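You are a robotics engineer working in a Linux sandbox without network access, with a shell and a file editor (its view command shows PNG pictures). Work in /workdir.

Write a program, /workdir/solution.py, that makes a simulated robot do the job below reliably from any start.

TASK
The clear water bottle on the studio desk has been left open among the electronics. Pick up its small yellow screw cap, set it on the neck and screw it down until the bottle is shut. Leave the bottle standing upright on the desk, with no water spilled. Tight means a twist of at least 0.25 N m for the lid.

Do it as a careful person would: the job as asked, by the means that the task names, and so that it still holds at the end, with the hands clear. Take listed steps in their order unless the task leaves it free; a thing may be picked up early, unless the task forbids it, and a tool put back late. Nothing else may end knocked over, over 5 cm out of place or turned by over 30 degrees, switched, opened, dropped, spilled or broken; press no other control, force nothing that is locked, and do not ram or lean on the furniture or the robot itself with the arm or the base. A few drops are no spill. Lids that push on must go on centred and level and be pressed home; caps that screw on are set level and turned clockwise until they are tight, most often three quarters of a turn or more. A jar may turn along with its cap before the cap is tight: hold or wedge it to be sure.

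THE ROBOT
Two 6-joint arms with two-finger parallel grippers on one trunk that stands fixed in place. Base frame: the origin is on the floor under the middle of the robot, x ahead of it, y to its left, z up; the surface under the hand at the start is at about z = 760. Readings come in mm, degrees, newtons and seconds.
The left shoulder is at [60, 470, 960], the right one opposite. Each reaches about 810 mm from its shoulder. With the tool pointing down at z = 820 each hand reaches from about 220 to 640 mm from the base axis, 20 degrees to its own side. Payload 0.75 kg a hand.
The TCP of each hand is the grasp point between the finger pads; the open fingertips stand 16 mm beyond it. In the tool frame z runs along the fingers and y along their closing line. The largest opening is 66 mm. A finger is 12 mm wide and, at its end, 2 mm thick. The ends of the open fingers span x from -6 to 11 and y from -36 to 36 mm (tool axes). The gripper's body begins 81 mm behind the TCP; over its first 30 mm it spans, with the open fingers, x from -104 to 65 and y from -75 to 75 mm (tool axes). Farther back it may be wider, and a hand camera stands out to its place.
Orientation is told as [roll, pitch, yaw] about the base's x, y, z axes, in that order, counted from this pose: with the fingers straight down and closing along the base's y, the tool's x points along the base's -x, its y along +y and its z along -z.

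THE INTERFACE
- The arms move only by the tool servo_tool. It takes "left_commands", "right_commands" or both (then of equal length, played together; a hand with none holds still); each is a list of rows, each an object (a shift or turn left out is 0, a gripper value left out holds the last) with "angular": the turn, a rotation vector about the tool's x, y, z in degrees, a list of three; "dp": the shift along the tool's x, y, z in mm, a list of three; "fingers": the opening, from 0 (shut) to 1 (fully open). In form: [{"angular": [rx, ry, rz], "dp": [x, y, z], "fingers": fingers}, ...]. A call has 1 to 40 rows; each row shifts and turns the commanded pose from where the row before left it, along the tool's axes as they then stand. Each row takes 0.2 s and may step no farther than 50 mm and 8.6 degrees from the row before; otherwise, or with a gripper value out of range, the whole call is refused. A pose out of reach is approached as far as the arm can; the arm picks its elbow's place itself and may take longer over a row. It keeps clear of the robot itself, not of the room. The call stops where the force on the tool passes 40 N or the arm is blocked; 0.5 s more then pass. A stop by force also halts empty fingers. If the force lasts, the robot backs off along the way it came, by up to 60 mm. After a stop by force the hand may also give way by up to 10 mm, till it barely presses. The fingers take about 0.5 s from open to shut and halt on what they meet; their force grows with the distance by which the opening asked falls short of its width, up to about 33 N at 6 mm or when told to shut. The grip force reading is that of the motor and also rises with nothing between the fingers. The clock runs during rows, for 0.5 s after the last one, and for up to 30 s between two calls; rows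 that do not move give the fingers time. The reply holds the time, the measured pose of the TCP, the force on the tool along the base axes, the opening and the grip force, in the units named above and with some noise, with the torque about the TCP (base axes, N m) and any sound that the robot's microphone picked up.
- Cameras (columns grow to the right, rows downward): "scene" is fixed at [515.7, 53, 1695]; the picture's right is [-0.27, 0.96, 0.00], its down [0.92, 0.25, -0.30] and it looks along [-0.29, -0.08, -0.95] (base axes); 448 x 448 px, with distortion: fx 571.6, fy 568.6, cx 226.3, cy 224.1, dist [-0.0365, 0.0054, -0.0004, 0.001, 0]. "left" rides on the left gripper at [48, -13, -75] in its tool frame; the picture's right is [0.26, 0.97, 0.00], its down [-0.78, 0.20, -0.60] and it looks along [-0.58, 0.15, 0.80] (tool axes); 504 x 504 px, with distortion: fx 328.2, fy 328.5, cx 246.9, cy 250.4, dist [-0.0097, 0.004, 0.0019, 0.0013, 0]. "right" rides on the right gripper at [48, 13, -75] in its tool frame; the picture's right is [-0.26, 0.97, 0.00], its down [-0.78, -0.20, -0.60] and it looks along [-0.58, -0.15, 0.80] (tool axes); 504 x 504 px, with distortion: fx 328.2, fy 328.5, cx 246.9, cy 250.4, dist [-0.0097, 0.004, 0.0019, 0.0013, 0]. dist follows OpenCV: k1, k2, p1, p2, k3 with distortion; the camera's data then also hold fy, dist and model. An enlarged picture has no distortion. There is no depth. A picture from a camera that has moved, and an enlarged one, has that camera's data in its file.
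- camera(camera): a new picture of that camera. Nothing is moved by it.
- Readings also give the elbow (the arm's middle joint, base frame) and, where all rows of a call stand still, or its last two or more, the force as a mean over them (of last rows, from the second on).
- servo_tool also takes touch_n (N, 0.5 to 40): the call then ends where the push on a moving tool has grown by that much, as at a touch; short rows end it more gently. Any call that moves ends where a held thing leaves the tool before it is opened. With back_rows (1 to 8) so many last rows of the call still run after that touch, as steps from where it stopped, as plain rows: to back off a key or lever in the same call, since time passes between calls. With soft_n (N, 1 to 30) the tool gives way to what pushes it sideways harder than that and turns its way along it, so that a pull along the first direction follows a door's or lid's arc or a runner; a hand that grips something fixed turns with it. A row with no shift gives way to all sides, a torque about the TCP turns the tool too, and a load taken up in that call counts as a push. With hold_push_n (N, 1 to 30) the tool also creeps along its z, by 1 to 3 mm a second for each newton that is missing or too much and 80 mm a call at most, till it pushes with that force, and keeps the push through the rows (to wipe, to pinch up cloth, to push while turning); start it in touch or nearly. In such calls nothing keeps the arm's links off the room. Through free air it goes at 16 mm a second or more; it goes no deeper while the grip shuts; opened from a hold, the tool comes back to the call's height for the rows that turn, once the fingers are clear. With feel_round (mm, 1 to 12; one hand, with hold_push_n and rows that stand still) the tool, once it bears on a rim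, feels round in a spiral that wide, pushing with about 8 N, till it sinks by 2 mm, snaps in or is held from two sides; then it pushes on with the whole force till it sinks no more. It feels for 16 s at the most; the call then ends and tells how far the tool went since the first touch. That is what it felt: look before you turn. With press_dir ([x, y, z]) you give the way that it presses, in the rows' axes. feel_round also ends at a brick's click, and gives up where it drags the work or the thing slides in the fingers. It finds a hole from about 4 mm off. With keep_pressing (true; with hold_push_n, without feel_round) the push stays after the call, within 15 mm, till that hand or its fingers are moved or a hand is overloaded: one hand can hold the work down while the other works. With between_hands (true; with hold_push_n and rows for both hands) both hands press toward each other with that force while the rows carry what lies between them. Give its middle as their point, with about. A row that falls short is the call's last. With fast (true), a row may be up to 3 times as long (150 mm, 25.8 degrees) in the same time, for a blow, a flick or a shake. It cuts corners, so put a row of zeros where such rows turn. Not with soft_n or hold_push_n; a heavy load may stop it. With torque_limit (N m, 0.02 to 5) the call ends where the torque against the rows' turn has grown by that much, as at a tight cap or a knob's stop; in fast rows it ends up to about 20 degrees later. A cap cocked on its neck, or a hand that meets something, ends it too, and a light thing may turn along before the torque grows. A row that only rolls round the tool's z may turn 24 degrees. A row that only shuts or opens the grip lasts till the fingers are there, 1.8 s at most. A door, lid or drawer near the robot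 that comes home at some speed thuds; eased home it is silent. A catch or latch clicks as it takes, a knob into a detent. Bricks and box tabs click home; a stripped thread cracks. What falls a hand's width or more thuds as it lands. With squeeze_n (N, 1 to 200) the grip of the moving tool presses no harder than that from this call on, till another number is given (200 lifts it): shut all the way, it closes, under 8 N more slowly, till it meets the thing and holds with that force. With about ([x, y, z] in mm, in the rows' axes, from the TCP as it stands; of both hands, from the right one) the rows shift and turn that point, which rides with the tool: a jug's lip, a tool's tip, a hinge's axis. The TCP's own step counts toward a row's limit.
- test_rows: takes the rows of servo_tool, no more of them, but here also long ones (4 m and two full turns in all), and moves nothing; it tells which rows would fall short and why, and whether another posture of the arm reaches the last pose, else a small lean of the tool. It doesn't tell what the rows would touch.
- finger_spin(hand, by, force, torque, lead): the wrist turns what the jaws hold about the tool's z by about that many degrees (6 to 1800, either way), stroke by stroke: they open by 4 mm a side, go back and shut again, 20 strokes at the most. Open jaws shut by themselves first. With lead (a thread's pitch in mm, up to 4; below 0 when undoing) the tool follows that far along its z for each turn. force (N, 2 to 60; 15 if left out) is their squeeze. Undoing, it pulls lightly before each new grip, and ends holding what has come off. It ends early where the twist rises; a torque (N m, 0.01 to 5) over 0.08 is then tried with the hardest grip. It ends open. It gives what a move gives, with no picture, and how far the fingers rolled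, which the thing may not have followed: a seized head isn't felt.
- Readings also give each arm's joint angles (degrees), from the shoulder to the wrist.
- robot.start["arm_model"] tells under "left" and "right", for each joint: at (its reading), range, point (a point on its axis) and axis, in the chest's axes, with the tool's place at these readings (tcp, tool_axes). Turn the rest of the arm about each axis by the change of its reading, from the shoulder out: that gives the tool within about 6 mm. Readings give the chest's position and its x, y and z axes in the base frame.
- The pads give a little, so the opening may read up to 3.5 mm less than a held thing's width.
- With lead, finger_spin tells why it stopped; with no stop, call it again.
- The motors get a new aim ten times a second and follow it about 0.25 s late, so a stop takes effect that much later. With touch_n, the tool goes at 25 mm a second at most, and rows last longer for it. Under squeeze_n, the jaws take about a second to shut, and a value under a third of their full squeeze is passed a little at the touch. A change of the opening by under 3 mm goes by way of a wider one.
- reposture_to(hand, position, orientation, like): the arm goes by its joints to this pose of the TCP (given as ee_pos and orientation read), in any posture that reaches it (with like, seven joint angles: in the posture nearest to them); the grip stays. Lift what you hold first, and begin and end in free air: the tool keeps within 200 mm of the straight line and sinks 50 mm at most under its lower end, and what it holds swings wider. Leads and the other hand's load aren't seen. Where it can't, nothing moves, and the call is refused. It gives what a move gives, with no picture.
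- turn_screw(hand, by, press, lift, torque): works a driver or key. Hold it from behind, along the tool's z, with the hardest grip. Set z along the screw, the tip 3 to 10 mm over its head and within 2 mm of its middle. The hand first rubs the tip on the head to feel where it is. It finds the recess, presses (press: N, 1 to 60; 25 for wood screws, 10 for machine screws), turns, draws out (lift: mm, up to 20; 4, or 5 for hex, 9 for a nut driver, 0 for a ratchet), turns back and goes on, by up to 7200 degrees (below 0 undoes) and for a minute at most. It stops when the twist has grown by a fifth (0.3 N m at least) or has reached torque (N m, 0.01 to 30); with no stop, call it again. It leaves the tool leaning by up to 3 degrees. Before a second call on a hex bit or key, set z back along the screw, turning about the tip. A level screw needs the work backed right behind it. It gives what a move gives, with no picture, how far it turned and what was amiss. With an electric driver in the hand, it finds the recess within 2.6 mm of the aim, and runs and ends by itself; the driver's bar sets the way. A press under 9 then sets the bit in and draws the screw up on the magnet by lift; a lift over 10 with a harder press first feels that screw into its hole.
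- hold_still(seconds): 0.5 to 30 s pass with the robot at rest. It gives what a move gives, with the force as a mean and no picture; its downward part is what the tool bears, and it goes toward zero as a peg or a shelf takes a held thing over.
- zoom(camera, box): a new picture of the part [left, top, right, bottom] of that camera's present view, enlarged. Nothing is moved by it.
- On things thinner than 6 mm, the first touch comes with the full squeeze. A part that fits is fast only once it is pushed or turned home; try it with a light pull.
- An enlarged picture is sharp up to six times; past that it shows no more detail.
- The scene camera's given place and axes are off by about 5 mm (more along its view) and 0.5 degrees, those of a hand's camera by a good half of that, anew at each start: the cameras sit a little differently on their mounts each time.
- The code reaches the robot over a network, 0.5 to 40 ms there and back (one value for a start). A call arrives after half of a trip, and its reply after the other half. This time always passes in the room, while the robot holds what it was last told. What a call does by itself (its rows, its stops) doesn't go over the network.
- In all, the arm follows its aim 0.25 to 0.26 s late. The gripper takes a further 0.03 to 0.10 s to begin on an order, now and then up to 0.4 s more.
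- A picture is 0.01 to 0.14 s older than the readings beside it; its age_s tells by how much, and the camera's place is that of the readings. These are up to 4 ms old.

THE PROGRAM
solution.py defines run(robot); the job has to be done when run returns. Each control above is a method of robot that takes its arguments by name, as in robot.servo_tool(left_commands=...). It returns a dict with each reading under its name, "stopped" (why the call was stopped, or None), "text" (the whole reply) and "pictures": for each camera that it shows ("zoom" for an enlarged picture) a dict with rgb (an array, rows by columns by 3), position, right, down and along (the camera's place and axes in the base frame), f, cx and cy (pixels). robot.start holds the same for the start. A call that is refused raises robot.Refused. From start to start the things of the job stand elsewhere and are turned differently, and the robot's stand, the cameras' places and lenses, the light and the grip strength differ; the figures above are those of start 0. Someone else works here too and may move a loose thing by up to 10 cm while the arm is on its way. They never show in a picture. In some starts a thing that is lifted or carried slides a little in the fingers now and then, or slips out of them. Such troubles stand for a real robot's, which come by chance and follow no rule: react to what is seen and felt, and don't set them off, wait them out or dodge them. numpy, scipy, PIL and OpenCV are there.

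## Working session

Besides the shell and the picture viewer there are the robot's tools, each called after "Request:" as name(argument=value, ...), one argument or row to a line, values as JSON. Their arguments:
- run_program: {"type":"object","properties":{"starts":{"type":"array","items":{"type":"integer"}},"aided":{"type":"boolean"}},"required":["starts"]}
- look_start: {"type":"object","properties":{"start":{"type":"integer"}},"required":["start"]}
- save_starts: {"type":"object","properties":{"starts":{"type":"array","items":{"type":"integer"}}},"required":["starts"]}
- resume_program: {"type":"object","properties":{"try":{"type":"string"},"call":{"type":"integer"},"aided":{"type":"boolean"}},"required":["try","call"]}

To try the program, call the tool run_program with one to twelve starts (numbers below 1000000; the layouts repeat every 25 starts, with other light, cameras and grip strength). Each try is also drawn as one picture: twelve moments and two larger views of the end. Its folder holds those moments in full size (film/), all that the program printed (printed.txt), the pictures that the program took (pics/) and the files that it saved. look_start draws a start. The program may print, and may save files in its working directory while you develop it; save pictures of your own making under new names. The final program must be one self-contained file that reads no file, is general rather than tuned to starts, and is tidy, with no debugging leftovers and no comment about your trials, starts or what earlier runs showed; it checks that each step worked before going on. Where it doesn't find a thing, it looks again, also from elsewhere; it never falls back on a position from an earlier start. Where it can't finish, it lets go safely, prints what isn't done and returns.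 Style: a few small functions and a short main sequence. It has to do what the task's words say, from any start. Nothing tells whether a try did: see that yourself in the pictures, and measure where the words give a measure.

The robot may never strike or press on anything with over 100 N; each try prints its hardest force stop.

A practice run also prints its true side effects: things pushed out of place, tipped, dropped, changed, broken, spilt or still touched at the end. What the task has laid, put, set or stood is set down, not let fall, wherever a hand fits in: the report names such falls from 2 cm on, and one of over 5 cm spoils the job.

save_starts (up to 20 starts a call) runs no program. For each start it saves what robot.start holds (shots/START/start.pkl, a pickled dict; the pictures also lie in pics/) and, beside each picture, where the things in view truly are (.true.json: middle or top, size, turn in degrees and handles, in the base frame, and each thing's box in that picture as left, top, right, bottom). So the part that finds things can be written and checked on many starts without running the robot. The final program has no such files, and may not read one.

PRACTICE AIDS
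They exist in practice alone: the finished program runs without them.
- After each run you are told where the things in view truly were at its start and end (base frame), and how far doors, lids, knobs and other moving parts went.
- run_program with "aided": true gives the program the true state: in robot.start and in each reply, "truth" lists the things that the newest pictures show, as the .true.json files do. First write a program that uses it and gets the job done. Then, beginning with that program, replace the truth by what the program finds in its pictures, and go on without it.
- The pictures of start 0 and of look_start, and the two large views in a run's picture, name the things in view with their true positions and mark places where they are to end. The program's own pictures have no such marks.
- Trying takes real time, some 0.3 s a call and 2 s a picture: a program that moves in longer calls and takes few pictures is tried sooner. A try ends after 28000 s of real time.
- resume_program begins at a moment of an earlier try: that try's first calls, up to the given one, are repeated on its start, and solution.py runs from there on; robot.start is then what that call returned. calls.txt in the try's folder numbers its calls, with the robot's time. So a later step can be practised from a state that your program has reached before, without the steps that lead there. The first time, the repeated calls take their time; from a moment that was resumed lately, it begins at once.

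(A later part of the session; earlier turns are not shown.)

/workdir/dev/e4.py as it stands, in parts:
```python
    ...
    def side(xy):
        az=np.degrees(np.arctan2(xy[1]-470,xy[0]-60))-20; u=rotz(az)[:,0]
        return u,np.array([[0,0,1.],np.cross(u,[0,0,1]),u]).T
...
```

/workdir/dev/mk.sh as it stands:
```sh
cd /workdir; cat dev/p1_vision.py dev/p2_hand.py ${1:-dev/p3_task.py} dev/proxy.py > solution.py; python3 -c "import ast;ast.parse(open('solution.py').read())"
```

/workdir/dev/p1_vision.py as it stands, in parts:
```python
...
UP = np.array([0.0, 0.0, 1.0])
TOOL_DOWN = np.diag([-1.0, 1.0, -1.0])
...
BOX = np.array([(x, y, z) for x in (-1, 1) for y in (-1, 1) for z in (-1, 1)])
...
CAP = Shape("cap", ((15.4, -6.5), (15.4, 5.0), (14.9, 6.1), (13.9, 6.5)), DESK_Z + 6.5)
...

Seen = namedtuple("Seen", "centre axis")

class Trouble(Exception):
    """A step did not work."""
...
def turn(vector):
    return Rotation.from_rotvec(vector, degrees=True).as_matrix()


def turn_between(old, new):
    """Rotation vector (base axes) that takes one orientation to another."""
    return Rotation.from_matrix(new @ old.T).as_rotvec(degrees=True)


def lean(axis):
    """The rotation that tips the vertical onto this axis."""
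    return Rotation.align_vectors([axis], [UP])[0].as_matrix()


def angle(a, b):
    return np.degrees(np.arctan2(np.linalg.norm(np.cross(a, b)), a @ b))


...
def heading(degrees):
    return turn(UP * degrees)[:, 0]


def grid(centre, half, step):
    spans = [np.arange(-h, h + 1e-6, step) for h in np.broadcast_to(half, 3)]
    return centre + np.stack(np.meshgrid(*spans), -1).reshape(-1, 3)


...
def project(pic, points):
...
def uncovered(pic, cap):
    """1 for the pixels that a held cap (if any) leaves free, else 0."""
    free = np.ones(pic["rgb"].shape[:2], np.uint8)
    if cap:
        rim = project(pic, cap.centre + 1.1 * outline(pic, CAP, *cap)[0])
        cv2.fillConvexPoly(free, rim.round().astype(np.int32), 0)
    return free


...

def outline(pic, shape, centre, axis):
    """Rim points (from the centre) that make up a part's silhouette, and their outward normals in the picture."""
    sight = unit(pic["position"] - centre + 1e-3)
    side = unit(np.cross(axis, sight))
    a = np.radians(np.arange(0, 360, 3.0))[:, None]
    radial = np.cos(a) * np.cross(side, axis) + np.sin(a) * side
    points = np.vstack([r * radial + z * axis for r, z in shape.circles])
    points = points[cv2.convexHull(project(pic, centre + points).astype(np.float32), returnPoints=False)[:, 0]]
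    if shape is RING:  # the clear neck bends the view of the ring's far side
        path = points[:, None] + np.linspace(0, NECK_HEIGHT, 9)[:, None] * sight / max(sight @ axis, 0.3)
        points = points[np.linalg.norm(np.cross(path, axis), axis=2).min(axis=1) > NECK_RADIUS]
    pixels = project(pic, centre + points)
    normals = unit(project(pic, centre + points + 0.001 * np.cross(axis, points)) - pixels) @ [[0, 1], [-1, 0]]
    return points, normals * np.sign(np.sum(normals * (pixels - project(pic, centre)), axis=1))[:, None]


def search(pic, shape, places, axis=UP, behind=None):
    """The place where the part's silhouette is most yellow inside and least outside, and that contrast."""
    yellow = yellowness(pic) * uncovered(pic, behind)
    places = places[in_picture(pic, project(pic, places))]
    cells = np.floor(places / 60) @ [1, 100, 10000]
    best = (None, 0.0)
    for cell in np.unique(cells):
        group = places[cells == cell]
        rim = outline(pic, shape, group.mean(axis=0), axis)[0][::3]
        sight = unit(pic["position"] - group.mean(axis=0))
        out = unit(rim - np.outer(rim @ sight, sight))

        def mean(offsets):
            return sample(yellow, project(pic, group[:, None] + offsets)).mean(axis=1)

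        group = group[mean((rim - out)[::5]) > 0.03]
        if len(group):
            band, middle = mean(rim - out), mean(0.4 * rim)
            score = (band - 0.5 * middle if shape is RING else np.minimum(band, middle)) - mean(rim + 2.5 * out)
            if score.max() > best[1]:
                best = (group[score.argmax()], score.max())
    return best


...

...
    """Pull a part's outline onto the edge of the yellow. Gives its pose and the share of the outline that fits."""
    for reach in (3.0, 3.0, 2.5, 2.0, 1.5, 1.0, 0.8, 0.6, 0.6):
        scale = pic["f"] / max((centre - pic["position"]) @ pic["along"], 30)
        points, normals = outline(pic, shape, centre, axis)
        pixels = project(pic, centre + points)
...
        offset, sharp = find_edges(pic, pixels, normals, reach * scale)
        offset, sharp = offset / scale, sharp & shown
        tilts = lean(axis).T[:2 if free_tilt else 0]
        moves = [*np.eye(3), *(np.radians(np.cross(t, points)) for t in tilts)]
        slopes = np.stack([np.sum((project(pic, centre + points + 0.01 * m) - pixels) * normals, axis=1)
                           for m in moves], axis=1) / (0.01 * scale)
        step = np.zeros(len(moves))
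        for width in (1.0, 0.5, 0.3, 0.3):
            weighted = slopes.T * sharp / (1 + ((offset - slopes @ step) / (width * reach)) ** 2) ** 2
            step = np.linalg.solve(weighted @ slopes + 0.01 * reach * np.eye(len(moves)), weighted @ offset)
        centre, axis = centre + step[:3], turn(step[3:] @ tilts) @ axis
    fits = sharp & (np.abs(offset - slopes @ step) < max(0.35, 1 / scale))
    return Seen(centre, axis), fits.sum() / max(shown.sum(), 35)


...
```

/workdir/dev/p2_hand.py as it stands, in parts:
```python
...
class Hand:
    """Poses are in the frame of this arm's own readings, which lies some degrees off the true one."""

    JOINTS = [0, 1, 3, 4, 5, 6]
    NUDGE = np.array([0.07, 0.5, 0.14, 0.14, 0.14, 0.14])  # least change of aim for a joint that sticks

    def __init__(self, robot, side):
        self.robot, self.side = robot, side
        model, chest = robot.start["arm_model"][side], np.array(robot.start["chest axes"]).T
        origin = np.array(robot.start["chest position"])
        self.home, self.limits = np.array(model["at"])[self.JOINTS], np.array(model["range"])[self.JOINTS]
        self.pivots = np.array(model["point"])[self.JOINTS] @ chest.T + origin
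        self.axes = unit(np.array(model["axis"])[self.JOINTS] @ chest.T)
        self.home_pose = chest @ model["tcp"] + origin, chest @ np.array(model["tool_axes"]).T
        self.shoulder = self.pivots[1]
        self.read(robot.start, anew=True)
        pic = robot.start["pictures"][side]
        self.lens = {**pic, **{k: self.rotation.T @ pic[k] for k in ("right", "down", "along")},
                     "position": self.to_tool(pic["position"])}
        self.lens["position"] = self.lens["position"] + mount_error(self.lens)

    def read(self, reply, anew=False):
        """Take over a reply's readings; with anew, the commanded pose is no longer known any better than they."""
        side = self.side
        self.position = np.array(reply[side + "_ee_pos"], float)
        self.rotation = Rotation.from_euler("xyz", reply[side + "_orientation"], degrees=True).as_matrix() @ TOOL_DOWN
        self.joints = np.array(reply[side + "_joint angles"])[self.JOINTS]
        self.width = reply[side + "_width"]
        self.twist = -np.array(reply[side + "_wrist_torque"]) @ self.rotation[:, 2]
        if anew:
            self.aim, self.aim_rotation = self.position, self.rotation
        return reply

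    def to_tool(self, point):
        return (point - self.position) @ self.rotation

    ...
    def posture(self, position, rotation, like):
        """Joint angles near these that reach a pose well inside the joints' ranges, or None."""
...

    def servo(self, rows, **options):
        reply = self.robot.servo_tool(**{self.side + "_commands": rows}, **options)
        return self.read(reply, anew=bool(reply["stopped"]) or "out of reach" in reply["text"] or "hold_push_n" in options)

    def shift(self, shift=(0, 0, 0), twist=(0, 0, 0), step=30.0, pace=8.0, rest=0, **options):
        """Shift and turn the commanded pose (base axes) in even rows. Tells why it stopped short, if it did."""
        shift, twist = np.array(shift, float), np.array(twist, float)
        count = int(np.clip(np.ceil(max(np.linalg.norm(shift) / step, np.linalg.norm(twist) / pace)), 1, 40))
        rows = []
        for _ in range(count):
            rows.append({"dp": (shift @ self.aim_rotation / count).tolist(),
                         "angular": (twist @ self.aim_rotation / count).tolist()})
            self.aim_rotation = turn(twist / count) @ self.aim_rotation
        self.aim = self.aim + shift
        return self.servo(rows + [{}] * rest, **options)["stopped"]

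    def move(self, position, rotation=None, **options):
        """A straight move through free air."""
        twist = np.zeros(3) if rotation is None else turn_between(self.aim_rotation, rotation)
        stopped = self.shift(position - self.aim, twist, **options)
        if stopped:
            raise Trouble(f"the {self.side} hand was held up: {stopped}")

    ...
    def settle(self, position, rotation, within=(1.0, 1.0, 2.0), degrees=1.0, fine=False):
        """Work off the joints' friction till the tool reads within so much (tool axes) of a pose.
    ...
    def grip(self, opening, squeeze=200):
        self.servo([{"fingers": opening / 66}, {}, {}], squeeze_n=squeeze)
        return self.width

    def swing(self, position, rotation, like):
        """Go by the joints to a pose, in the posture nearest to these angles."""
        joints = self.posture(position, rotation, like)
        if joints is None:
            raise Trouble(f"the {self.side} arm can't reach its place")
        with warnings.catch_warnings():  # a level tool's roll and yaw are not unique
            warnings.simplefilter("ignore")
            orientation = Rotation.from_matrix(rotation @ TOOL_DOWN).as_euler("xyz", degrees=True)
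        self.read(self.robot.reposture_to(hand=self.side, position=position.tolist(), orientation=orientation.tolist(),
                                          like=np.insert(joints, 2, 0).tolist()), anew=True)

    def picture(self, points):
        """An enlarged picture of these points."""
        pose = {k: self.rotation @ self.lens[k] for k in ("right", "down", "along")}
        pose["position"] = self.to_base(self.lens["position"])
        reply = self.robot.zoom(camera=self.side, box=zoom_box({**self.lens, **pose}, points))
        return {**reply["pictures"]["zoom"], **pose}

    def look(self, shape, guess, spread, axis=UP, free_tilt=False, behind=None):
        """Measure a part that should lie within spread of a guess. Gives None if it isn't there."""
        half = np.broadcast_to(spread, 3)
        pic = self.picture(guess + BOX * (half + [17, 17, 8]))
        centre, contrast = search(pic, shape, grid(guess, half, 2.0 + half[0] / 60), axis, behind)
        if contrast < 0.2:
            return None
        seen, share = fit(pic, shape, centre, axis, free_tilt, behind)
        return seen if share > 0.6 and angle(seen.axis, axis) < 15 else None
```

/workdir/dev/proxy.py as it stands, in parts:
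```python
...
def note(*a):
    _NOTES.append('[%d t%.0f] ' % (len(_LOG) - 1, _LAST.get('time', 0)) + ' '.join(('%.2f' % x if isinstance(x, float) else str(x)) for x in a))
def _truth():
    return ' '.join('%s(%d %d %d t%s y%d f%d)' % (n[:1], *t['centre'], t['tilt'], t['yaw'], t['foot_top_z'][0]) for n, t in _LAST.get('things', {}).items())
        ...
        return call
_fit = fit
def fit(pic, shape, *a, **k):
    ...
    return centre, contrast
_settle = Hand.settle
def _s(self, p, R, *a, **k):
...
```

View /workdir/dev/m.png

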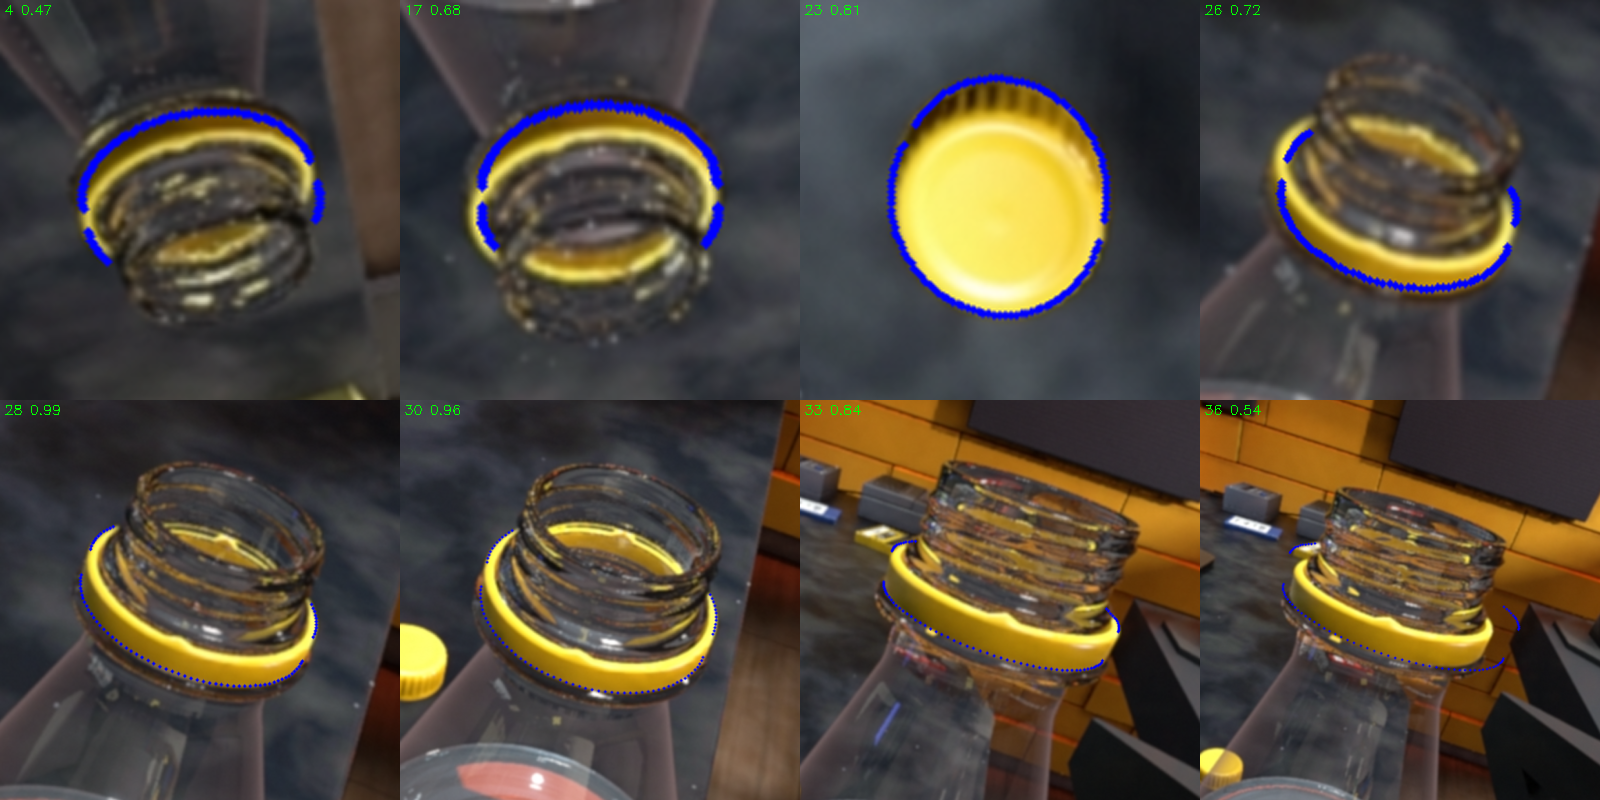

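```bash
cd /workdir; cp dev/p1_vision.py dev/p1_old.py; python3 - <<'E'
p=open('dev/p1_vision.py').read()
p=p.replace('Seen = namedtuple("Seen", "centre axis")','Fit = namedtuple("Fit", "share centre axis")')
p=p.replace('''    if cap:
        rim = project(pic, cap.centre + 1.1 * outline(pic, CAP, *cap)[0])''','''    if cap is not None:
        rim = project(pic, cap + 1.1 * outline(pic, CAP, cap)[0])''')
p=p.replace('def outline(pic, shape, centre, axis):','def outline(pic, shape, centre, axis=UP):')
p=p.replace('def search(pic, shape, places, axis=UP, behind=None):','def search(pic, shape, places, behind=None):').replace('outline(pic, shape, group.mean(axis=0), axis)','outline(pic, shape, group.mean(axis=0))')
p=p.replace('def fit(pic, shape, centre, axis, free_tilt=False, behind=None):','def fit(pic, shape, centre, free_tilt=False, behind=None):').replace('''    for reach in (3.0, 3.0''','''    axis = UP
    for reach in (3.0, 3.0''').replace('return Seen(centre, axis), fits.sum() / max(shown.sum(), 35)','return Fit(fits.sum() / max(shown.sum(), 35), centre, axis)').replace("Gives its pose and the share of the outline that fits.","Gives the share of it that fits, and its pose.")
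open('dev/p1_vision.py','w').write(p)
p=open('dev/p2_hand.py').read()
p=p.replace('''    """Poses are in the frame of this arm's own readings, which lies some degrees off the true one."""''','''    """Places are in the frame of this arm's own readings. Its wrist truly stands some degrees off: that is skew."""''')
p=p.replace('''        self.read(robot.start, anew=True)
''','''        self.skew = np.eye(3)
        self.read(robot.start, anew=True)
''')
p=p.replace('''        self.rotation = Rotation.from_euler("xyz", reply[side + "_orientation"], degrees=True).as_matrix() @ TOOL_DOWN
''','''        turned = Rotation.from_euler("xyz", reply[side + "_orientation"], degrees=True).as_matrix()
        self.rotation = self.skew @ turned @ TOOL_DOWN
''')
p=p.replace('''(shift @ self.aim_rotation / count)''','''(self.along_rows(shift) / count)''')
p=p.replace('''    def servo(self''','''    def along_rows(self, shift):
        return self.skew @ shift @ self.aim_rotation

    def servo(self''')
p=p.replace('''        joints = self.posture(position, rotation, like)
''','''        rotation = self.skew.T @ rotation
        joints = self.posture(position, rotation, like)
''')
i=p.index('    def look(')
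p=p[:i]+'''    def spot(self, shape, guess, spread, behind=None):
        """A picture of the space within spread of a guess, and the likeliest place of a part in it or None."""
        half = np.broadcast_to(spread, 3)
        pic = self.picture(guess + BOX * (half + [17, 17, 8]))
        centre, contrast = search(pic, shape, grid(guess, half, 2.0 + half[0] / 60), behind)
        return pic, centre if contrast > 0.2 else None

    def look(self, shape, guess, spread, level=False, behind=None):
        """The middle of a part, or None. With level, the part is known to stand upright and tells the skew."""
        pic, centre = self.spot(shape, guess, spread, behind)
        if centre is None:
            return None
        fits = [fit(pic, shape, centre + farther * (centre - pic["position"]), level, behind) for farther in (0, 0.08, -0.08)]
        share, centre, axis = max(fits, key=lambda f: f.share)
        if share < 0.6 or angle(axis, UP) > 15:
            return None
        upright = lean(axis).T
        self.skew, self.rotation, self.aim_rotation = (upright @ r for r in (self.skew, self.rotation, self.aim_rotation))
        return self.position + upright @ (centre - self.position)
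'''
open('dev/p2_hand.py','w').write(p)
p=open('dev/proxy.py').read()
a=p.index('_fit = fit'); b=p.index('_settle = ')
p=p[:a]+'''_fit = fit; _TRY = []
def fit(*a, **k):
    f = _fit(*a, **k); _TRY.append((f, a)); return f
_search = search; _C = [0]
def search(*a, **k):
    r = _search(*a, **k); _C[0] = float(r[1]); return r
_look = Hand.look
def _l(self, shape, guess, spread, **k):
    del _TRY[:]
    r = _look(self, shape, guess, spread, **k); by = _sys._getframe(1).f_code.co_name
    if by == 'see': by = _sys._getframe(2).f_code.co_name
    if _TRY:
        f, a = max(_TRY, key=lambda t: t[0].share)
        _FITS.append(dict(call=len(_LOG) - 1, pic=a[0], shape=shape.name, guess=guess, spread=spread, centre=f.centre, axis=f.axis, share=f.share, k=k, by=by))
        note(' ', by, self.side[0], shape.name[0], r, 'tool', self.to_tool(f.centre if r is None else r), *(['tilt', np.degrees(f.axis[:2]), 'skew', turn_between(np.eye(3), self.skew)] if k.get('level') else []), 'c', _C[0], 'sh', [int(100 * t[0].share) for t in _TRY], '|', _truth())
    else: note(' ', by, self.side[0], shape.name[0], 'NOTHING at', guess, _C[0], '|', _truth())
    return r
Hand.look = _l
'''+p[b:]
open('dev/proxy.py','w').write(p)
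E
cat > dev/p3_task.py <<'E'


# ---------------------------------------------------------------- the job

LEFTWARD = np.array([0.0, 1.0, 0.0])
FROM_ABOVE = turn(90 * UP) @ TOOL_DOWN  # the right hand, its camera looking to the left
REACH_IN = heading(-80)
FROM_SIDE = np.column_stack([UP, np.cross(REACH_IN, UP), REACH_IN])  # the left hand, its camera on top
SIDE_JOINTS = (50, 0, 130, -30, -50, -160)
LEFT_REST = np.array([330.0, 300.0, 1090.0])
VANTAGES = np.array([(400.0, -190.0, 1070.0), (330.0, -120.0, 1070.0), (430.0, -360.0, 1070.0)])
PATCHES = [np.array([x, y]) for y in (40, -120, -280, 200) for x in (420, 270, 570)]
RIGHT_REACH = 505.0
WAIST, SHOULDER = 7.0, 25.0  # below the ring: where the bottle is carried, and where it is held against the twist
CAP_IN_HAND = np.array([0.0, 0.0, 13.5])
PITCH = 3.0


def see(hand, shape, guess, spread, **options):
    centre = hand.look(shape, guess, spread, **options)
    if centre is None:
        raise Trouble(f"the {hand.side} hand lost sight of the {shape.name}")
    return centre


def aloft(right, point):
    """The place over a point, or as near as the right arm gets to it, that is clear of the bottle."""
    away = (point - right.shoulder)[:2]
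    return np.r_[right.shoulder[:2] + away * min(1, 470 / np.linalg.norm(away)), 1050]


def find(right, shape):
    right.move(aloft(right, right.position))
    for vantage in VANTAGES:
        right.move(vantage, FROM_ABOVE)
        for patch in PATCHES:
            centre = right.spot(shape, np.r_[patch, shape.z], (90, 90, 14))[1]
            if centre is not None:
                centre = right.look(shape, centre, 25, level=shape is RING)
            if centre is not None and abs(centre[2] - shape.z) < 30:
                return centre
    raise Trouble(f"the {shape.name} is not to be seen")


def work_place(right, bottle, cap):
    x = np.clip(410, *sorted((bottle[0], cap[0])))
    return np.array([x, right.shoulder[1] + np.sqrt(RIGHT_REACH ** 2 - (x - right.shoulder[0]) ** 2), RING.z])


def reach_bottle(left, place):
    left.swing(place - 130 * REACH_IN + 105 * UP, FROM_SIDE, SIDE_JOINTS)
    ring = see(left, RING, place, 60)
    for back, above, spread in ((100, 75, 25), (25, 35, 14)):
        left.move(ring - back * REACH_IN + above * UP, FROM_SIDE)
        ring = see(left, RING, ring, spread, level=True)
    left.move(ring - WAIST * UP, FROM_SIDE, step=10)


def grip_bottle(left, below):
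    ring = see(left, RING, left.position + WAIST * UP, 16)
    left.settle(ring - below * UP, FROM_SIDE, (2, 1, 2), fine=True)
    width = left.grip(0)
    return ring


def run(robot):
    left, right = Hand(robot, "left"), Hand(robot, "right")
    left.move(LEFT_REST, TOOL_DOWN)
    bottle, cap = find(right, RING), find(right, CAP)
    right.move(VANTAGES[2])
    reach_bottle(left, bottle)
    ring = see(left, RING, left.position + WAIST * UP, 16)
    for below in (-8, -4, 0, 3, 6, 9, 12, 15, 20, 25, 30, 35):
        left.settle(ring - below * UP, FROM_SIDE, (0.7, 1, 2), fine=True)
        left.look(RING, ring, 5)
        left.grip(0, 8); left.grip(0)
        left.look(RING, ring, 5)
        left.grip(66)
E
sh dev/mk.sh
```

```text
(no output)
```

Request:
run_program(
  starts=[3],
  aided=true,
)

```text
start 3: the program ran to its end; ended at 135 s after 117 calls; force stops 0; side effects: none; picture: runs/013_start3/film.png
truly, at the start (base frame, mm): water bottle middle [438.0, 72.0, 866.0], turned -157.0 degrees; lid middle [490.0, -170.0, 766.0], turned -90.0 degrees
truly, at the end (base frame, mm): water bottle middle [438.0, 74.0, 866.0], turned -158.0 degrees; lid middle [490.0, -170.0, 766.0], turned -90.0 degrees; fn key middle [733.0, 74.0, 767.0], slid to -0.0 (shut 0.0, open 1.0); control key middle [733.0, 99.0, 767.0], slid to -0.0 (shut 0.0, open 1.0); alt key middle [733.0, 51.0, 767.0], slid to -0.0 (shut 0.0, open 1.0); space bar middle [735.0, -24.0, 767.0], slid to -0.0 (shut 0.0, open 1.0); shift key middle [751.0, 93.0, 767.0], slid to -0.0 (shut 0.0, open 1.0); letter z key middle [752.0, 63.0, 767.0], slid to -0.0 (shut 0.0, open 1.0); letter x key middle [752.0, 45.0, 767.0], slid to -0.0 (shut 0.0, open 1.0); letter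 c key middle [752.0, 27.0, 767.0], slid to -0.0 (shut 0.0, open 1.0); letter v key middle [752.0, 8.0, 767.0], slid to -0.0 (shut 0.0, open 1.0); letter b key middle [753.0, -10.0, 767.0], slid to -0.0 (shut 0.0, open 1.0); letter n key middle [753.0, -28.0, 767.0], slid to -0.0 (shut 0.0, open 1.0); letter a key middle [770.0, 72.0, 768.0], slid to -0.0 (shut 0.0, open 1.0); caps key middle [769.0, 97.0, 768.0], slid to -0.0 (shut 0.0, open 1.0); letter s key middle [770.0, 54.0, 768.0], slid to -0.0 (shut 0.0, open 1.0)
truly, parts that move: left arrow key slides from 0 (shut) to 1 (open) mm: -0 at the start, -0 to -0 on the way, -0 at the end; down arrow key slides from 0 (shut) to 1 (open) mm: -0 at the start, -0 to -0 on the way, -0 at the end; right arrow key slides from 0 (shut) to 1 (open) mm: -0 at the start, -0 to -0 on the way, -0 at the end; second control key slides from 0 (shut) to 1 (open) mm: -0 at the start, -0 to -0 on the way, -0 at the end; keypad zero key slides from 0 (shut) to 1 (open) mm: -0 at the start, -0 to -0 on the way, -0 at the end; menu key slides from 0 (shut) to 1 (open) mm: -0 at the start, -0 to -0 on the way, -0 at the end; second alt key slides from 0 (shut) to 1 (open) mm: -0 at the start, -0 to -0 on the way, -0 at the end; keypad full-stop key slides from 0 (shut) to 1 (open) mm: -0 at the start, -0 to -0 on the way, -0 at the end
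```

```bash
cd /workdir; cut -c1-200 runs/013_start3/notes.txt | grep -v "(66,)\|settle"
```

```text
[5 t7]   find r b [436.8  69.2 964.9] tool [-257.8  -36.2  112.1] tilt [0.3 0.8] skew [ 0.8 -0.3  0. ] c 0.87 sh [91, 91, 91] | w(438 72 866 t0 y-157 f760) l(490 -170 766 t0 y-90 f760)
[12 t9]   find r c [ 490.8 -166.9  765.6] tool [-20.  -91.  307.6] c 0.90 sh [93, 93, 93] | w(438 72 866 t0 y-157 f760) l(490 -170 766 t0 y-90 f760)
[15 t17]   reach_bottle l b [442.6  62.7 926.5] tool [-140.2   -4.3  138.1] c 0.62 sh [41, 72, 43] | w(438 72 866 t0 y-157 f760) l(490 -170 766 t0 y-90 f760)
[17 t19]   reach_bottle l b [430.1  62.3 945.9] tool [-59.    5.5  98. ] tilt [-3.8 -4.9] skew [-4.9  3.8  0. ] c 0.73 sh [97, 97, 97] | w(438 72 866 t0 y-157 f760) l(490 -170 766 t0 y-90 f760)
[19 t21]   reach_bottle l b [432.1  62.7 945.9] tool [-32.7  -6.5  28.3] tilt [-0.3 -0.6] skew [-5.5  4.1 -0. ] c 0.80 sh [96, 96, 96] | w(438 72 866 t0 y-157 f760) l(490 -170 766 t0 y-90 f760)
[21 t22]   run l b [432.1  63.3 945.4] tool [10.  -1.5  2.6] c 0.66 sh [96, 96, 94] | w(438 72 866 t0 y-157 f760) l(490 -170 766 t0 y-90 f760)
[25 t25]   run l b [432.2  62.3 945.1] tool [-8.8  0.1  1. ] c 0.61 sh [94, 94, 94] | w(438 72 866 t0 y-157 f760) l(490 -170 766 t0 y-90 f760)
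[26 t30]   grip left (0, 8) {} 23.80 force 8.40
[27 t31]   grip left (0,) {} 22.60 force 31.00
[28 t31]   run l b [431.5  56.2 939.2] tool [-15.1   1.8   6.2] c 0.50 sh [37, 72, 45] | w(438 73 867 t0 y-161 f760) l(490 -170 766 t0 y-90 f760)
[33 t34]   run l b [432.6  63.3 944.9] tool [-4.1 -1.3 -0.5] c 0.69 sh [96, 96, 96] | w(438 73 866 t0 y-161 f760) l(490 -170 766 t0 y-90 f760)
[34 t39]   grip left (0, 8) {} 24.00 force 8.40
[35 t40]   grip left (0,) {} 23.30 force 33.00
[36 t40]   run l b [431.9  63.3 944.6] tool [-1.5 -0.3  0.1] c 0.58 sh [62, 62, 62] | w(438 73 867 t0 y-159 f760) l(490 -170 766 t0 y-90 f760)
[38 t42]   run l b [432.   63.9 945. ] tool [-0.9 -0.6 -0.4] c 0.62 sh [94, 94, 94] | w(438 73 866 t0 y-159 f760) l(490 -170 766 t0 y-90 f760)
[39 t46]   grip left (0, 8) {} 23.30 force 7.50
[40 t47]   grip left (0,) {} 22.00 force 32.10
[41 t47]   run l b [431.3  60.1 941.9] tool [-3.6  0.5  3.4] c 0.60 sh [60, 22, 62] | w(438 73 867 t0 y-158 f760) l(490 -170 766 t0 y-90 f760)
[44 t50]   run l b [431.9  64.4 945. ] tool [ 2.   0.3 -1.3] c 0.64 sh [94, 94, 94] | w(438 73 866 t0 y-158 f760) l(490 -170 766 t0 y-90 f760)
[45 t54]   grip left (0, 8) {} 23.20 force 7.40
[46 t55]   grip left (0,) {} 22.30 force 29.90
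[47 t55]   run l b [431.9  59.5 941.3] tool [-1.5  0.9  3.2] c 0.57 sh [70, 24, 70] | w(438 74 867 t0 y-158 f760) l(490 -170 766 t0 y-90 f760)
[59 t64]   run l b [432.3  64.5 945.2] tool [ 5.7  0.5 -1.8] c 0.58 sh [94, 94, 94] | w(438 74 866 t0 y-158 f760) l(490 -170 766 t0 y-90 f760)
[60 t69]   grip left (0, 8) {} 23.50 force 7.80
[61 t70]   grip left (0,) {} 22.20 force 32.80
[62 t70]   run l b [431.3  58.5 940.9] tool [0.7 1.3 3.7] c 0.64 sh [72, 30, 70] | w(438 74 867 t0 y-159 f760) l(490 -170 766 t0 y-90 f760)
[66 t74]   run l b [432.5  64.8 945.1] tool [ 8.6 -0.5 -1.8] c 0.57 sh [96, 96, 96] | w(438 74 866 t0 y-159 f760) l(490 -170 766 t0 y-90 f760)
[67 t78]   grip left (0, 8) {} 26.60 force 8.10
[68 t79]   grip left (0,) {} 25.20 force 29.60
[69 t79]   run l b [432.4  62.7 943.8] tool [10.2 -0.   1.1] c 0.66 sh [84, 84, 84] | w(438 74 866 t0 y-158 f760) l(490 -170 766 t0 y-90 f760)
[71 t81]   run l b [432.3  64.8 945.1] tool [12.  -0.9 -0.9] c 0.61 sh [94, 94, 94] | w(438 74 866 t0 y-158 f760) l(490 -170 766 t0 y-90 f760)
[72 t86]   grip left (0, 8) {} 27.00 force 8.30
[73 t87]   grip left (0,) {} 25.90 force 32.40
[74 t87]   run l b [432.6  62.5 943.6] tool [10.5  0.1  1.4] c 0.62 sh [83, 59, 83] | w(438 74 867 t0 y-158 f760) l(490 -170 766 t0 y-90 f760)
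[79 t91]   run l b [432.2  65.1 945. ] tool [14.3 -0.3 -2.3] c 0.64 sh [96, 96, 96] | w(438 74 866 t0 y-158 f760) l(490 -170 766 t0 y-90 f760)
[80 t95]   grip left (0, 8) {} 30.40 force 8.50
[81 t96]   grip left (0,) {} 29.20 force 28.70
[82 t96]   run l b [432.5  62.9 943.9] tool [15.3 -0.1  0.1] c 0.62 sh [93, 93, 93] | w(438 74 866 t0 y-158 f760) l(490 -170 766 t0 y-90 f760)
[86 t100]   run l b [432.4  65.3 945.4] tool [20.1 -0.4 -2.2] c 0.56 sh [97, 97, 97] | w(438 74 866 t0 y-158 f760) l(490 -170 766 t0 y-90 f760)
[87 t104]   grip left (0, 8) {} 33.00 force 8.30
[88 t105]   grip left (0,) {} 31.50 force 32.20
[89 t105]   run l b [432.5  62.9 944.1] tool [19.6 -0.1  0.1] c 0.56 sh [91, 92, 91] | w(438 74 866 t0 y-158 f760) l(490 -170 766 t0 y-90 f760)
[98 t112]   run l b [432.3  65.3 945.3] tool [24.9 -1.6 -2.3] c 0.50 sh [96, 96, 96] | w(438 74 866 t0 y-158 f760) l(490 -170 766 t0 y-90 f760)
[99 t116]   grip left (0, 8) {} 35.70 force 7.90
[100 t117]   grip left (0,) {} 34.30 force 30.90
[101 t117]   run l b [432.6  62.8 944. ] tool [23.3 -0.3  0.6] c 0.50 sh [93, 93, 93] | w(439 74 867 t0 y-158 f760) l(490 -170 766 t0 y-90 f760)
[105 t120]   run l b [432.2  65.5 945.5] tool [29.3  0.  -4.6] c 0.51 sh [92, 92, 92] | w(438 74 866 t0 y-158 f760) l(490 -170 766 t0 y-90 f760)
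[106 t124]   grip left (0, 8) {} 40.00 force 7.90
[107 t125]   grip left (0,) {} 38.10 force 29.90
[108 t125]   run l b [432.7  63.8 944.4] tool [29.2 -0.6 -2.7] c 0.46 sh [91, 91, 91] | w(439 74 867 t0 y-158 f760) l(490 -170 766 t0 y-90 f760)
[113 t129]   run l b [432.3  65.5 945.5] tool [34.8 -1.5 -5.4] c 0.52 sh [88, 88, 88] | w(438 74 866 t0 y-158 f760) l(490 -170 766 t0 y-90 f760)
[114 t132]   grip left (0, 8) {} 44.70 force 7.40
[115 t133]   grip left (0,) {} 42.90 force 30.30
[116 t133]   run l b [432.1  63.7 944.9] tool [36.2 -0.2 -3.1] c 0.41 sh [89, 86, 89] | w(438 74 867 t0 y-158 f760) l(490 -170 766 t0 y-90 f760)
```

```bash
cd /workdir; ls; ls dev runs; cat dev/mk.sh; cat dev/p1_vision.py
```

```text
dev
pics
runs
shots
solution.py
start0
dev:
base.py
col.py
e1.py
e2.py
e3.py
e4.py
e5.py
fing.py
fing2.py
hands.png
kin.py
lib0.py
m.png
mk.sh
mont.py
offs.npy
p1_old.py
p1_vision.py
p2_hand.py
p3_task.py
proxy.py
resume_head.py
scenes.png
showfits.py
tl.py
tv.py
vis.py
x1.py

runs:
003_start11
004_start7
005_start7
006_start7
007_start22
007_start7
007_start9
008_start7
009_start7
010_start7
011_start7
012_start0
012_start1
012_start2
012_start3
013_start3
cd /workdir; cat dev/p1_vision.py dev/p2_hand.py ${1:-dev/p3_task.py} dev/proxy.py > solution.py; python3 -c "import ast;ast.parse(open('solution.py').read())"
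"""Screw the yellow cap onto the open water bottle.

The right hand picks up the cap. The left hand takes the bottle by its shoulder, stands it within the right
arm's reach and holds it while the right hand sets the cap on the neck and turns it tight. Both hands are
steered by their own cameras: by the cap, and by the yellow ring that sits under the bottle's thread.
Lengths are in mm and angles in degrees.
"""
import warnings
from collections import namedtuple

import cv2
import numpy as np
from scipy.ndimage import map_coordinates
from scipy.spatial.transform import Rotation

UP = np.array([0.0, 0.0, 1.0])
TOOL_DOWN = np.diag([-1.0, 1.0, -1.0])
DESK_Z = 760.0
BOX = np.array([(x, y, z) for x in (-1, 1) for y in (-1, 1) for z in (-1, 1)])

# Round parts: circles (radius, height over the middle) and the height of the middle when on the desk.
Shape = namedtuple("Shape", "name circles z")
CAP = Shape("cap", ((15.4, -6.5), (15.4, 5.0), (14.9, 6.1), (13.9, 6.5)), DESK_Z + 6.5)
RING = Shape("bottle", ((15.4, -2.0), (15.4, 2.0)), DESK_Z + 195.0)
NECK_RADIUS = 14.0
NECK_HEIGHT = 17.0  # the mouth over the ring's middle

# Outline of one open finger as its hand's camera sees it (tool axes); the other is its mirror image.
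FINGER = np.array([(13.0, 49.4, -14.3), (7.7, 33.2, 16.2), (-2.4, 33.0, 15.8), (-12.4, 35.7, -12.1)])
FINGER_TIP = 16.0

Fit = namedtuple("Fit", "share centre axis")


class Trouble(Exception):
    """A step did not work."""


# ---------------------------------------------------------------- geometry

def unit(v):
    return v / np.linalg.norm(v, axis=-1, keepdims=True)


def turn(vector):
    return Rotation.from_rotvec(vector, degrees=True).as_matrix()


def turn_between(old, new):
    """Rotation vector (base axes) that takes one orientation to another."""
    return Rotation.from_matrix(new @ old.T).as_rotvec(degrees=True)


def lean(axis):
    """The rotation that tips the vertical onto this axis."""
    return Rotation.align_vectors([axis], [UP])[0].as_matrix()


def angle(a, b):
    return np.degrees(np.arctan2(np.linalg.norm(np.cross(a, b)), a @ b))


def azimuth(v):
    return np.degrees(np.arctan2(v[1], v[0]))


def heading(degrees):
    return turn(UP * degrees)[:, 0]


def grid(centre, half, step):
    spans = [np.arange(-h, h + 1e-6, step) for h in np.broadcast_to(half, 3)]
    return centre + np.stack(np.meshgrid(*spans), -1).reshape(-1, 3)


# ---------------------------------------------------------------- pictures

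def project(pic, points):
    d = points - pic["position"]
    depth = np.maximum(d @ pic["along"], 1.0)
    x, y = d @ pic["right"] / depth, d @ pic["down"] / depth
    k1, k2 = pic.get("dist", (0, 0))[:2]
    r2 = np.minimum(x * x + y * y, 2.0)
    bend = 1 + k1 * r2 + k2 * r2 * r2
    return np.stack([pic["cx"] + pic["f"] * x * bend, pic["cy"] + pic.get("fy", pic["f"]) * y * bend], -1)


def sample(image, pixels):
    return map_coordinates(image, [pixels[..., 1], pixels[..., 0]], order=1, mode="constant")


def in_picture(pic, pixels):
    return np.all((pixels > 3) & (pixels < np.array(pic["rgb"].shape[1::-1]) - 4), axis=-1)


def yellowness(pic):
    r, g, b = np.moveaxis(pic["rgb"].astype(np.float32), 2, 0)
    return 2 * np.clip((np.minimum(r, g) - b) / (np.maximum(r, g) + 25), 0, 0.5)


def uncovered(pic, cap):
    """1 for the pixels that a held cap (if any) leaves free, else 0."""
    free = np.ones(pic["rgb"].shape[:2], np.uint8)
    if cap is not None:
        rim = project(pic, cap + 1.1 * outline(pic, CAP, cap)[0])
        cv2.fillConvexPoly(free, rim.round().astype(np.int32), 0)
    return free


def zoom_box(pic, points):
    """The square part of a camera's view that holds these points, at most six times enlarged."""
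    size = pic["rgb"].shape[0]
    pixels = np.clip(project(pic, points), 0, size)
    half = np.clip(np.ptp(pixels, axis=0).max(), size / 6, size) / 2
    middle = np.clip((pixels.min(axis=0) + pixels.max(axis=0)) / 2, half, size - half)
    return [int(round(v)) for v in (*(middle - half), *(middle + half))]


def outline(pic, shape, centre, axis=UP):
    """Rim points (from the centre) that make up a part's silhouette, and their outward normals in the picture."""
    sight = unit(pic["position"] - centre + 1e-3)
    side = unit(np.cross(axis, sight))
    a = np.radians(np.arange(0, 360, 3.0))[:, None]
    radial = np.cos(a) * np.cross(side, axis) + np.sin(a) * side
    points = np.vstack([r * radial + z * axis for r, z in shape.circles])
    points = points[cv2.convexHull(project(pic, centre + points).astype(np.float32), returnPoints=False)[:, 0]]
    if shape is RING:  # the clear neck bends the view of the ring's far side
        path = points[:, None] + np.linspace(0, NECK_HEIGHT, 9)[:, None] * sight / max(sight @ axis, 0.3)
        points = points[np.linalg.norm(np.cross(path, axis), axis=2).min(axis=1) > NECK_RADIUS]
    pixels = project(pic, centre + points)
    normals = unit(project(pic, centre + points + 0.001 * np.cross(axis, points)) - pixels) @ [[0, 1], [-1, 0]]
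    return points, normals * np.sign(np.sum(normals * (pixels - project(pic, centre)), axis=1))[:, None]


def search(pic, shape, places, behind=None):
    """The place where the part's silhouette is most yellow inside and least outside, and that contrast."""
    yellow = yellowness(pic) * uncovered(pic, behind)
    places = places[in_picture(pic, project(pic, places))]
    cells = np.floor(places / 60) @ [1, 100, 10000]
    best = (None, 0.0)
    for cell in np.unique(cells):
        group = places[cells == cell]
        rim = outline(pic, shape, group.mean(axis=0))[0][::3]
        sight = unit(pic["position"] - group.mean(axis=0))
        out = unit(rim - np.outer(rim @ sight, sight))

        def mean(offsets):
            return sample(yellow, project(pic, group[:, None] + offsets)).mean(axis=1)

        group = group[mean((rim - out)[::5]) > 0.03]
        if len(group):
            band, middle = mean(rim - out), mean(0.4 * rim)
            score = (band - 0.5 * middle if shape is RING else np.minimum(band, middle)) - mean(rim + 2.5 * out)
            if score.max() > best[1]:
                best = (group[score.argmax()], score.max())
    return best


def find_edges(pic, pixels, normals, reach):
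    """How far along each normal (within reach, in pixels) the yellow ends, and whether it does end there."""
    r, g, b = np.moveaxis(pic["rgb"].astype(np.float32), 2, 0)
    steps = np.linspace(-1, 1, 61) * max(reach, 3.0)
    level = sample(cv2.GaussianBlur((r + g) / 2 - b, (0, 0), 1.0), pixels[:, None] + steps[:, None] * normals[:, None])
    fall = -np.gradient(level, axis=1)
    rough = np.argmax(fall / (np.maximum(level, 0) + 40) * np.exp(-(steps / steps[-1]) ** 2), axis=1)
    offset = steps[np.argmax(fall * (np.abs(steps - steps[rough][:, None]) <= 2.5), axis=1)]
    inner, outer = (sample(yellowness(pic), pixels + (offset + gap)[:, None] * normals) for gap in (-3, 3))
    return offset, (inner - outer > 0.2) & (np.abs(offset) < steps[-1])


def fit(pic, shape, centre, free_tilt=False, behind=None):
    """Pull a part's outline onto the edge of the yellow. Gives the share of it that fits, and its pose."""
    axis = UP
    for reach in (3.0, 3.0, 2.5, 2.0, 1.5, 1.0, 0.8, 0.6, 0.6):
        scale = pic["f"] / max((centre - pic["position"]) @ pic["along"], 30)
        points, normals = outline(pic, shape, centre, axis)
        pixels = project(pic, centre + points)
        shown = in_picture(pic, pixels) & (sample(uncovered(pic, behind), pixels) > 0)
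        offset, sharp = find_edges(pic, pixels, normals, reach * scale)
        offset, sharp = offset / scale, sharp & shown
        tilts = lean(axis).T[:2 if free_tilt else 0]
        moves = [*np.eye(3), *(np.radians(np.cross(t, points)) for t in tilts)]
        slopes = np.stack([np.sum((project(pic, centre + points + 0.01 * m) - pixels) * normals, axis=1)
                           for m in moves], axis=1) / (0.01 * scale)
        step = np.zeros(len(moves))
        for width in (1.0, 0.5, 0.3, 0.3):
            weighted = slopes.T * sharp / (1 + ((offset - slopes @ step) / (width * reach)) ** 2) ** 2
            step = np.linalg.solve(weighted @ slopes + 0.01 * reach * np.eye(len(moves)), weighted @ offset)
        centre, axis = centre + step[:3], turn(step[3:] @ tilts) @ axis
    fits = sharp & (np.abs(offset - slopes @ step) < max(0.35, 1 / scale))
    return Fit(fits.sum() / max(shown.sum(), 35), centre, axis)


def mount_error(pic):
    """How far a hand's camera sits from its given place, told by its open fingers (pic in tool axes)."""
    light = cv2.GaussianBlur(np.log(pic["rgb"].astype(np.float32).sum(axis=2) + 30), (0, 0), 1.0)
    corners = np.array([FINGER, (FINGER * [1, -1, 1])[::-1]])
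    starts, runs = corners[:, :-1].reshape(-1, 1, 3), np.diff(corners, axis=1).reshape(-1, 1, 3)
    points = starts + runs * np.linspace(0.05, 0.95, 12)[:, None]
    normals = unit(project(pic, points + 0.01 * runs) - project(pic, points)) @ [[0, 1], [-1, 0]]
    error = np.zeros(3)
    for half, step, gap, limit in ((10, 1.0, 2.0, 0.3), (1.6, 0.2, 0.7, 0.6)):
        errors = grid(error, half, step)
        pixels = project(pic, points - errors[:, None, None])
        contrast = sample(light, pixels + gap * normals) - sample(light, pixels - gap * normals)
        error = errors[np.clip(contrast, -limit, limit).mean(axis=(1, 2)).argmax()]
    return error
```

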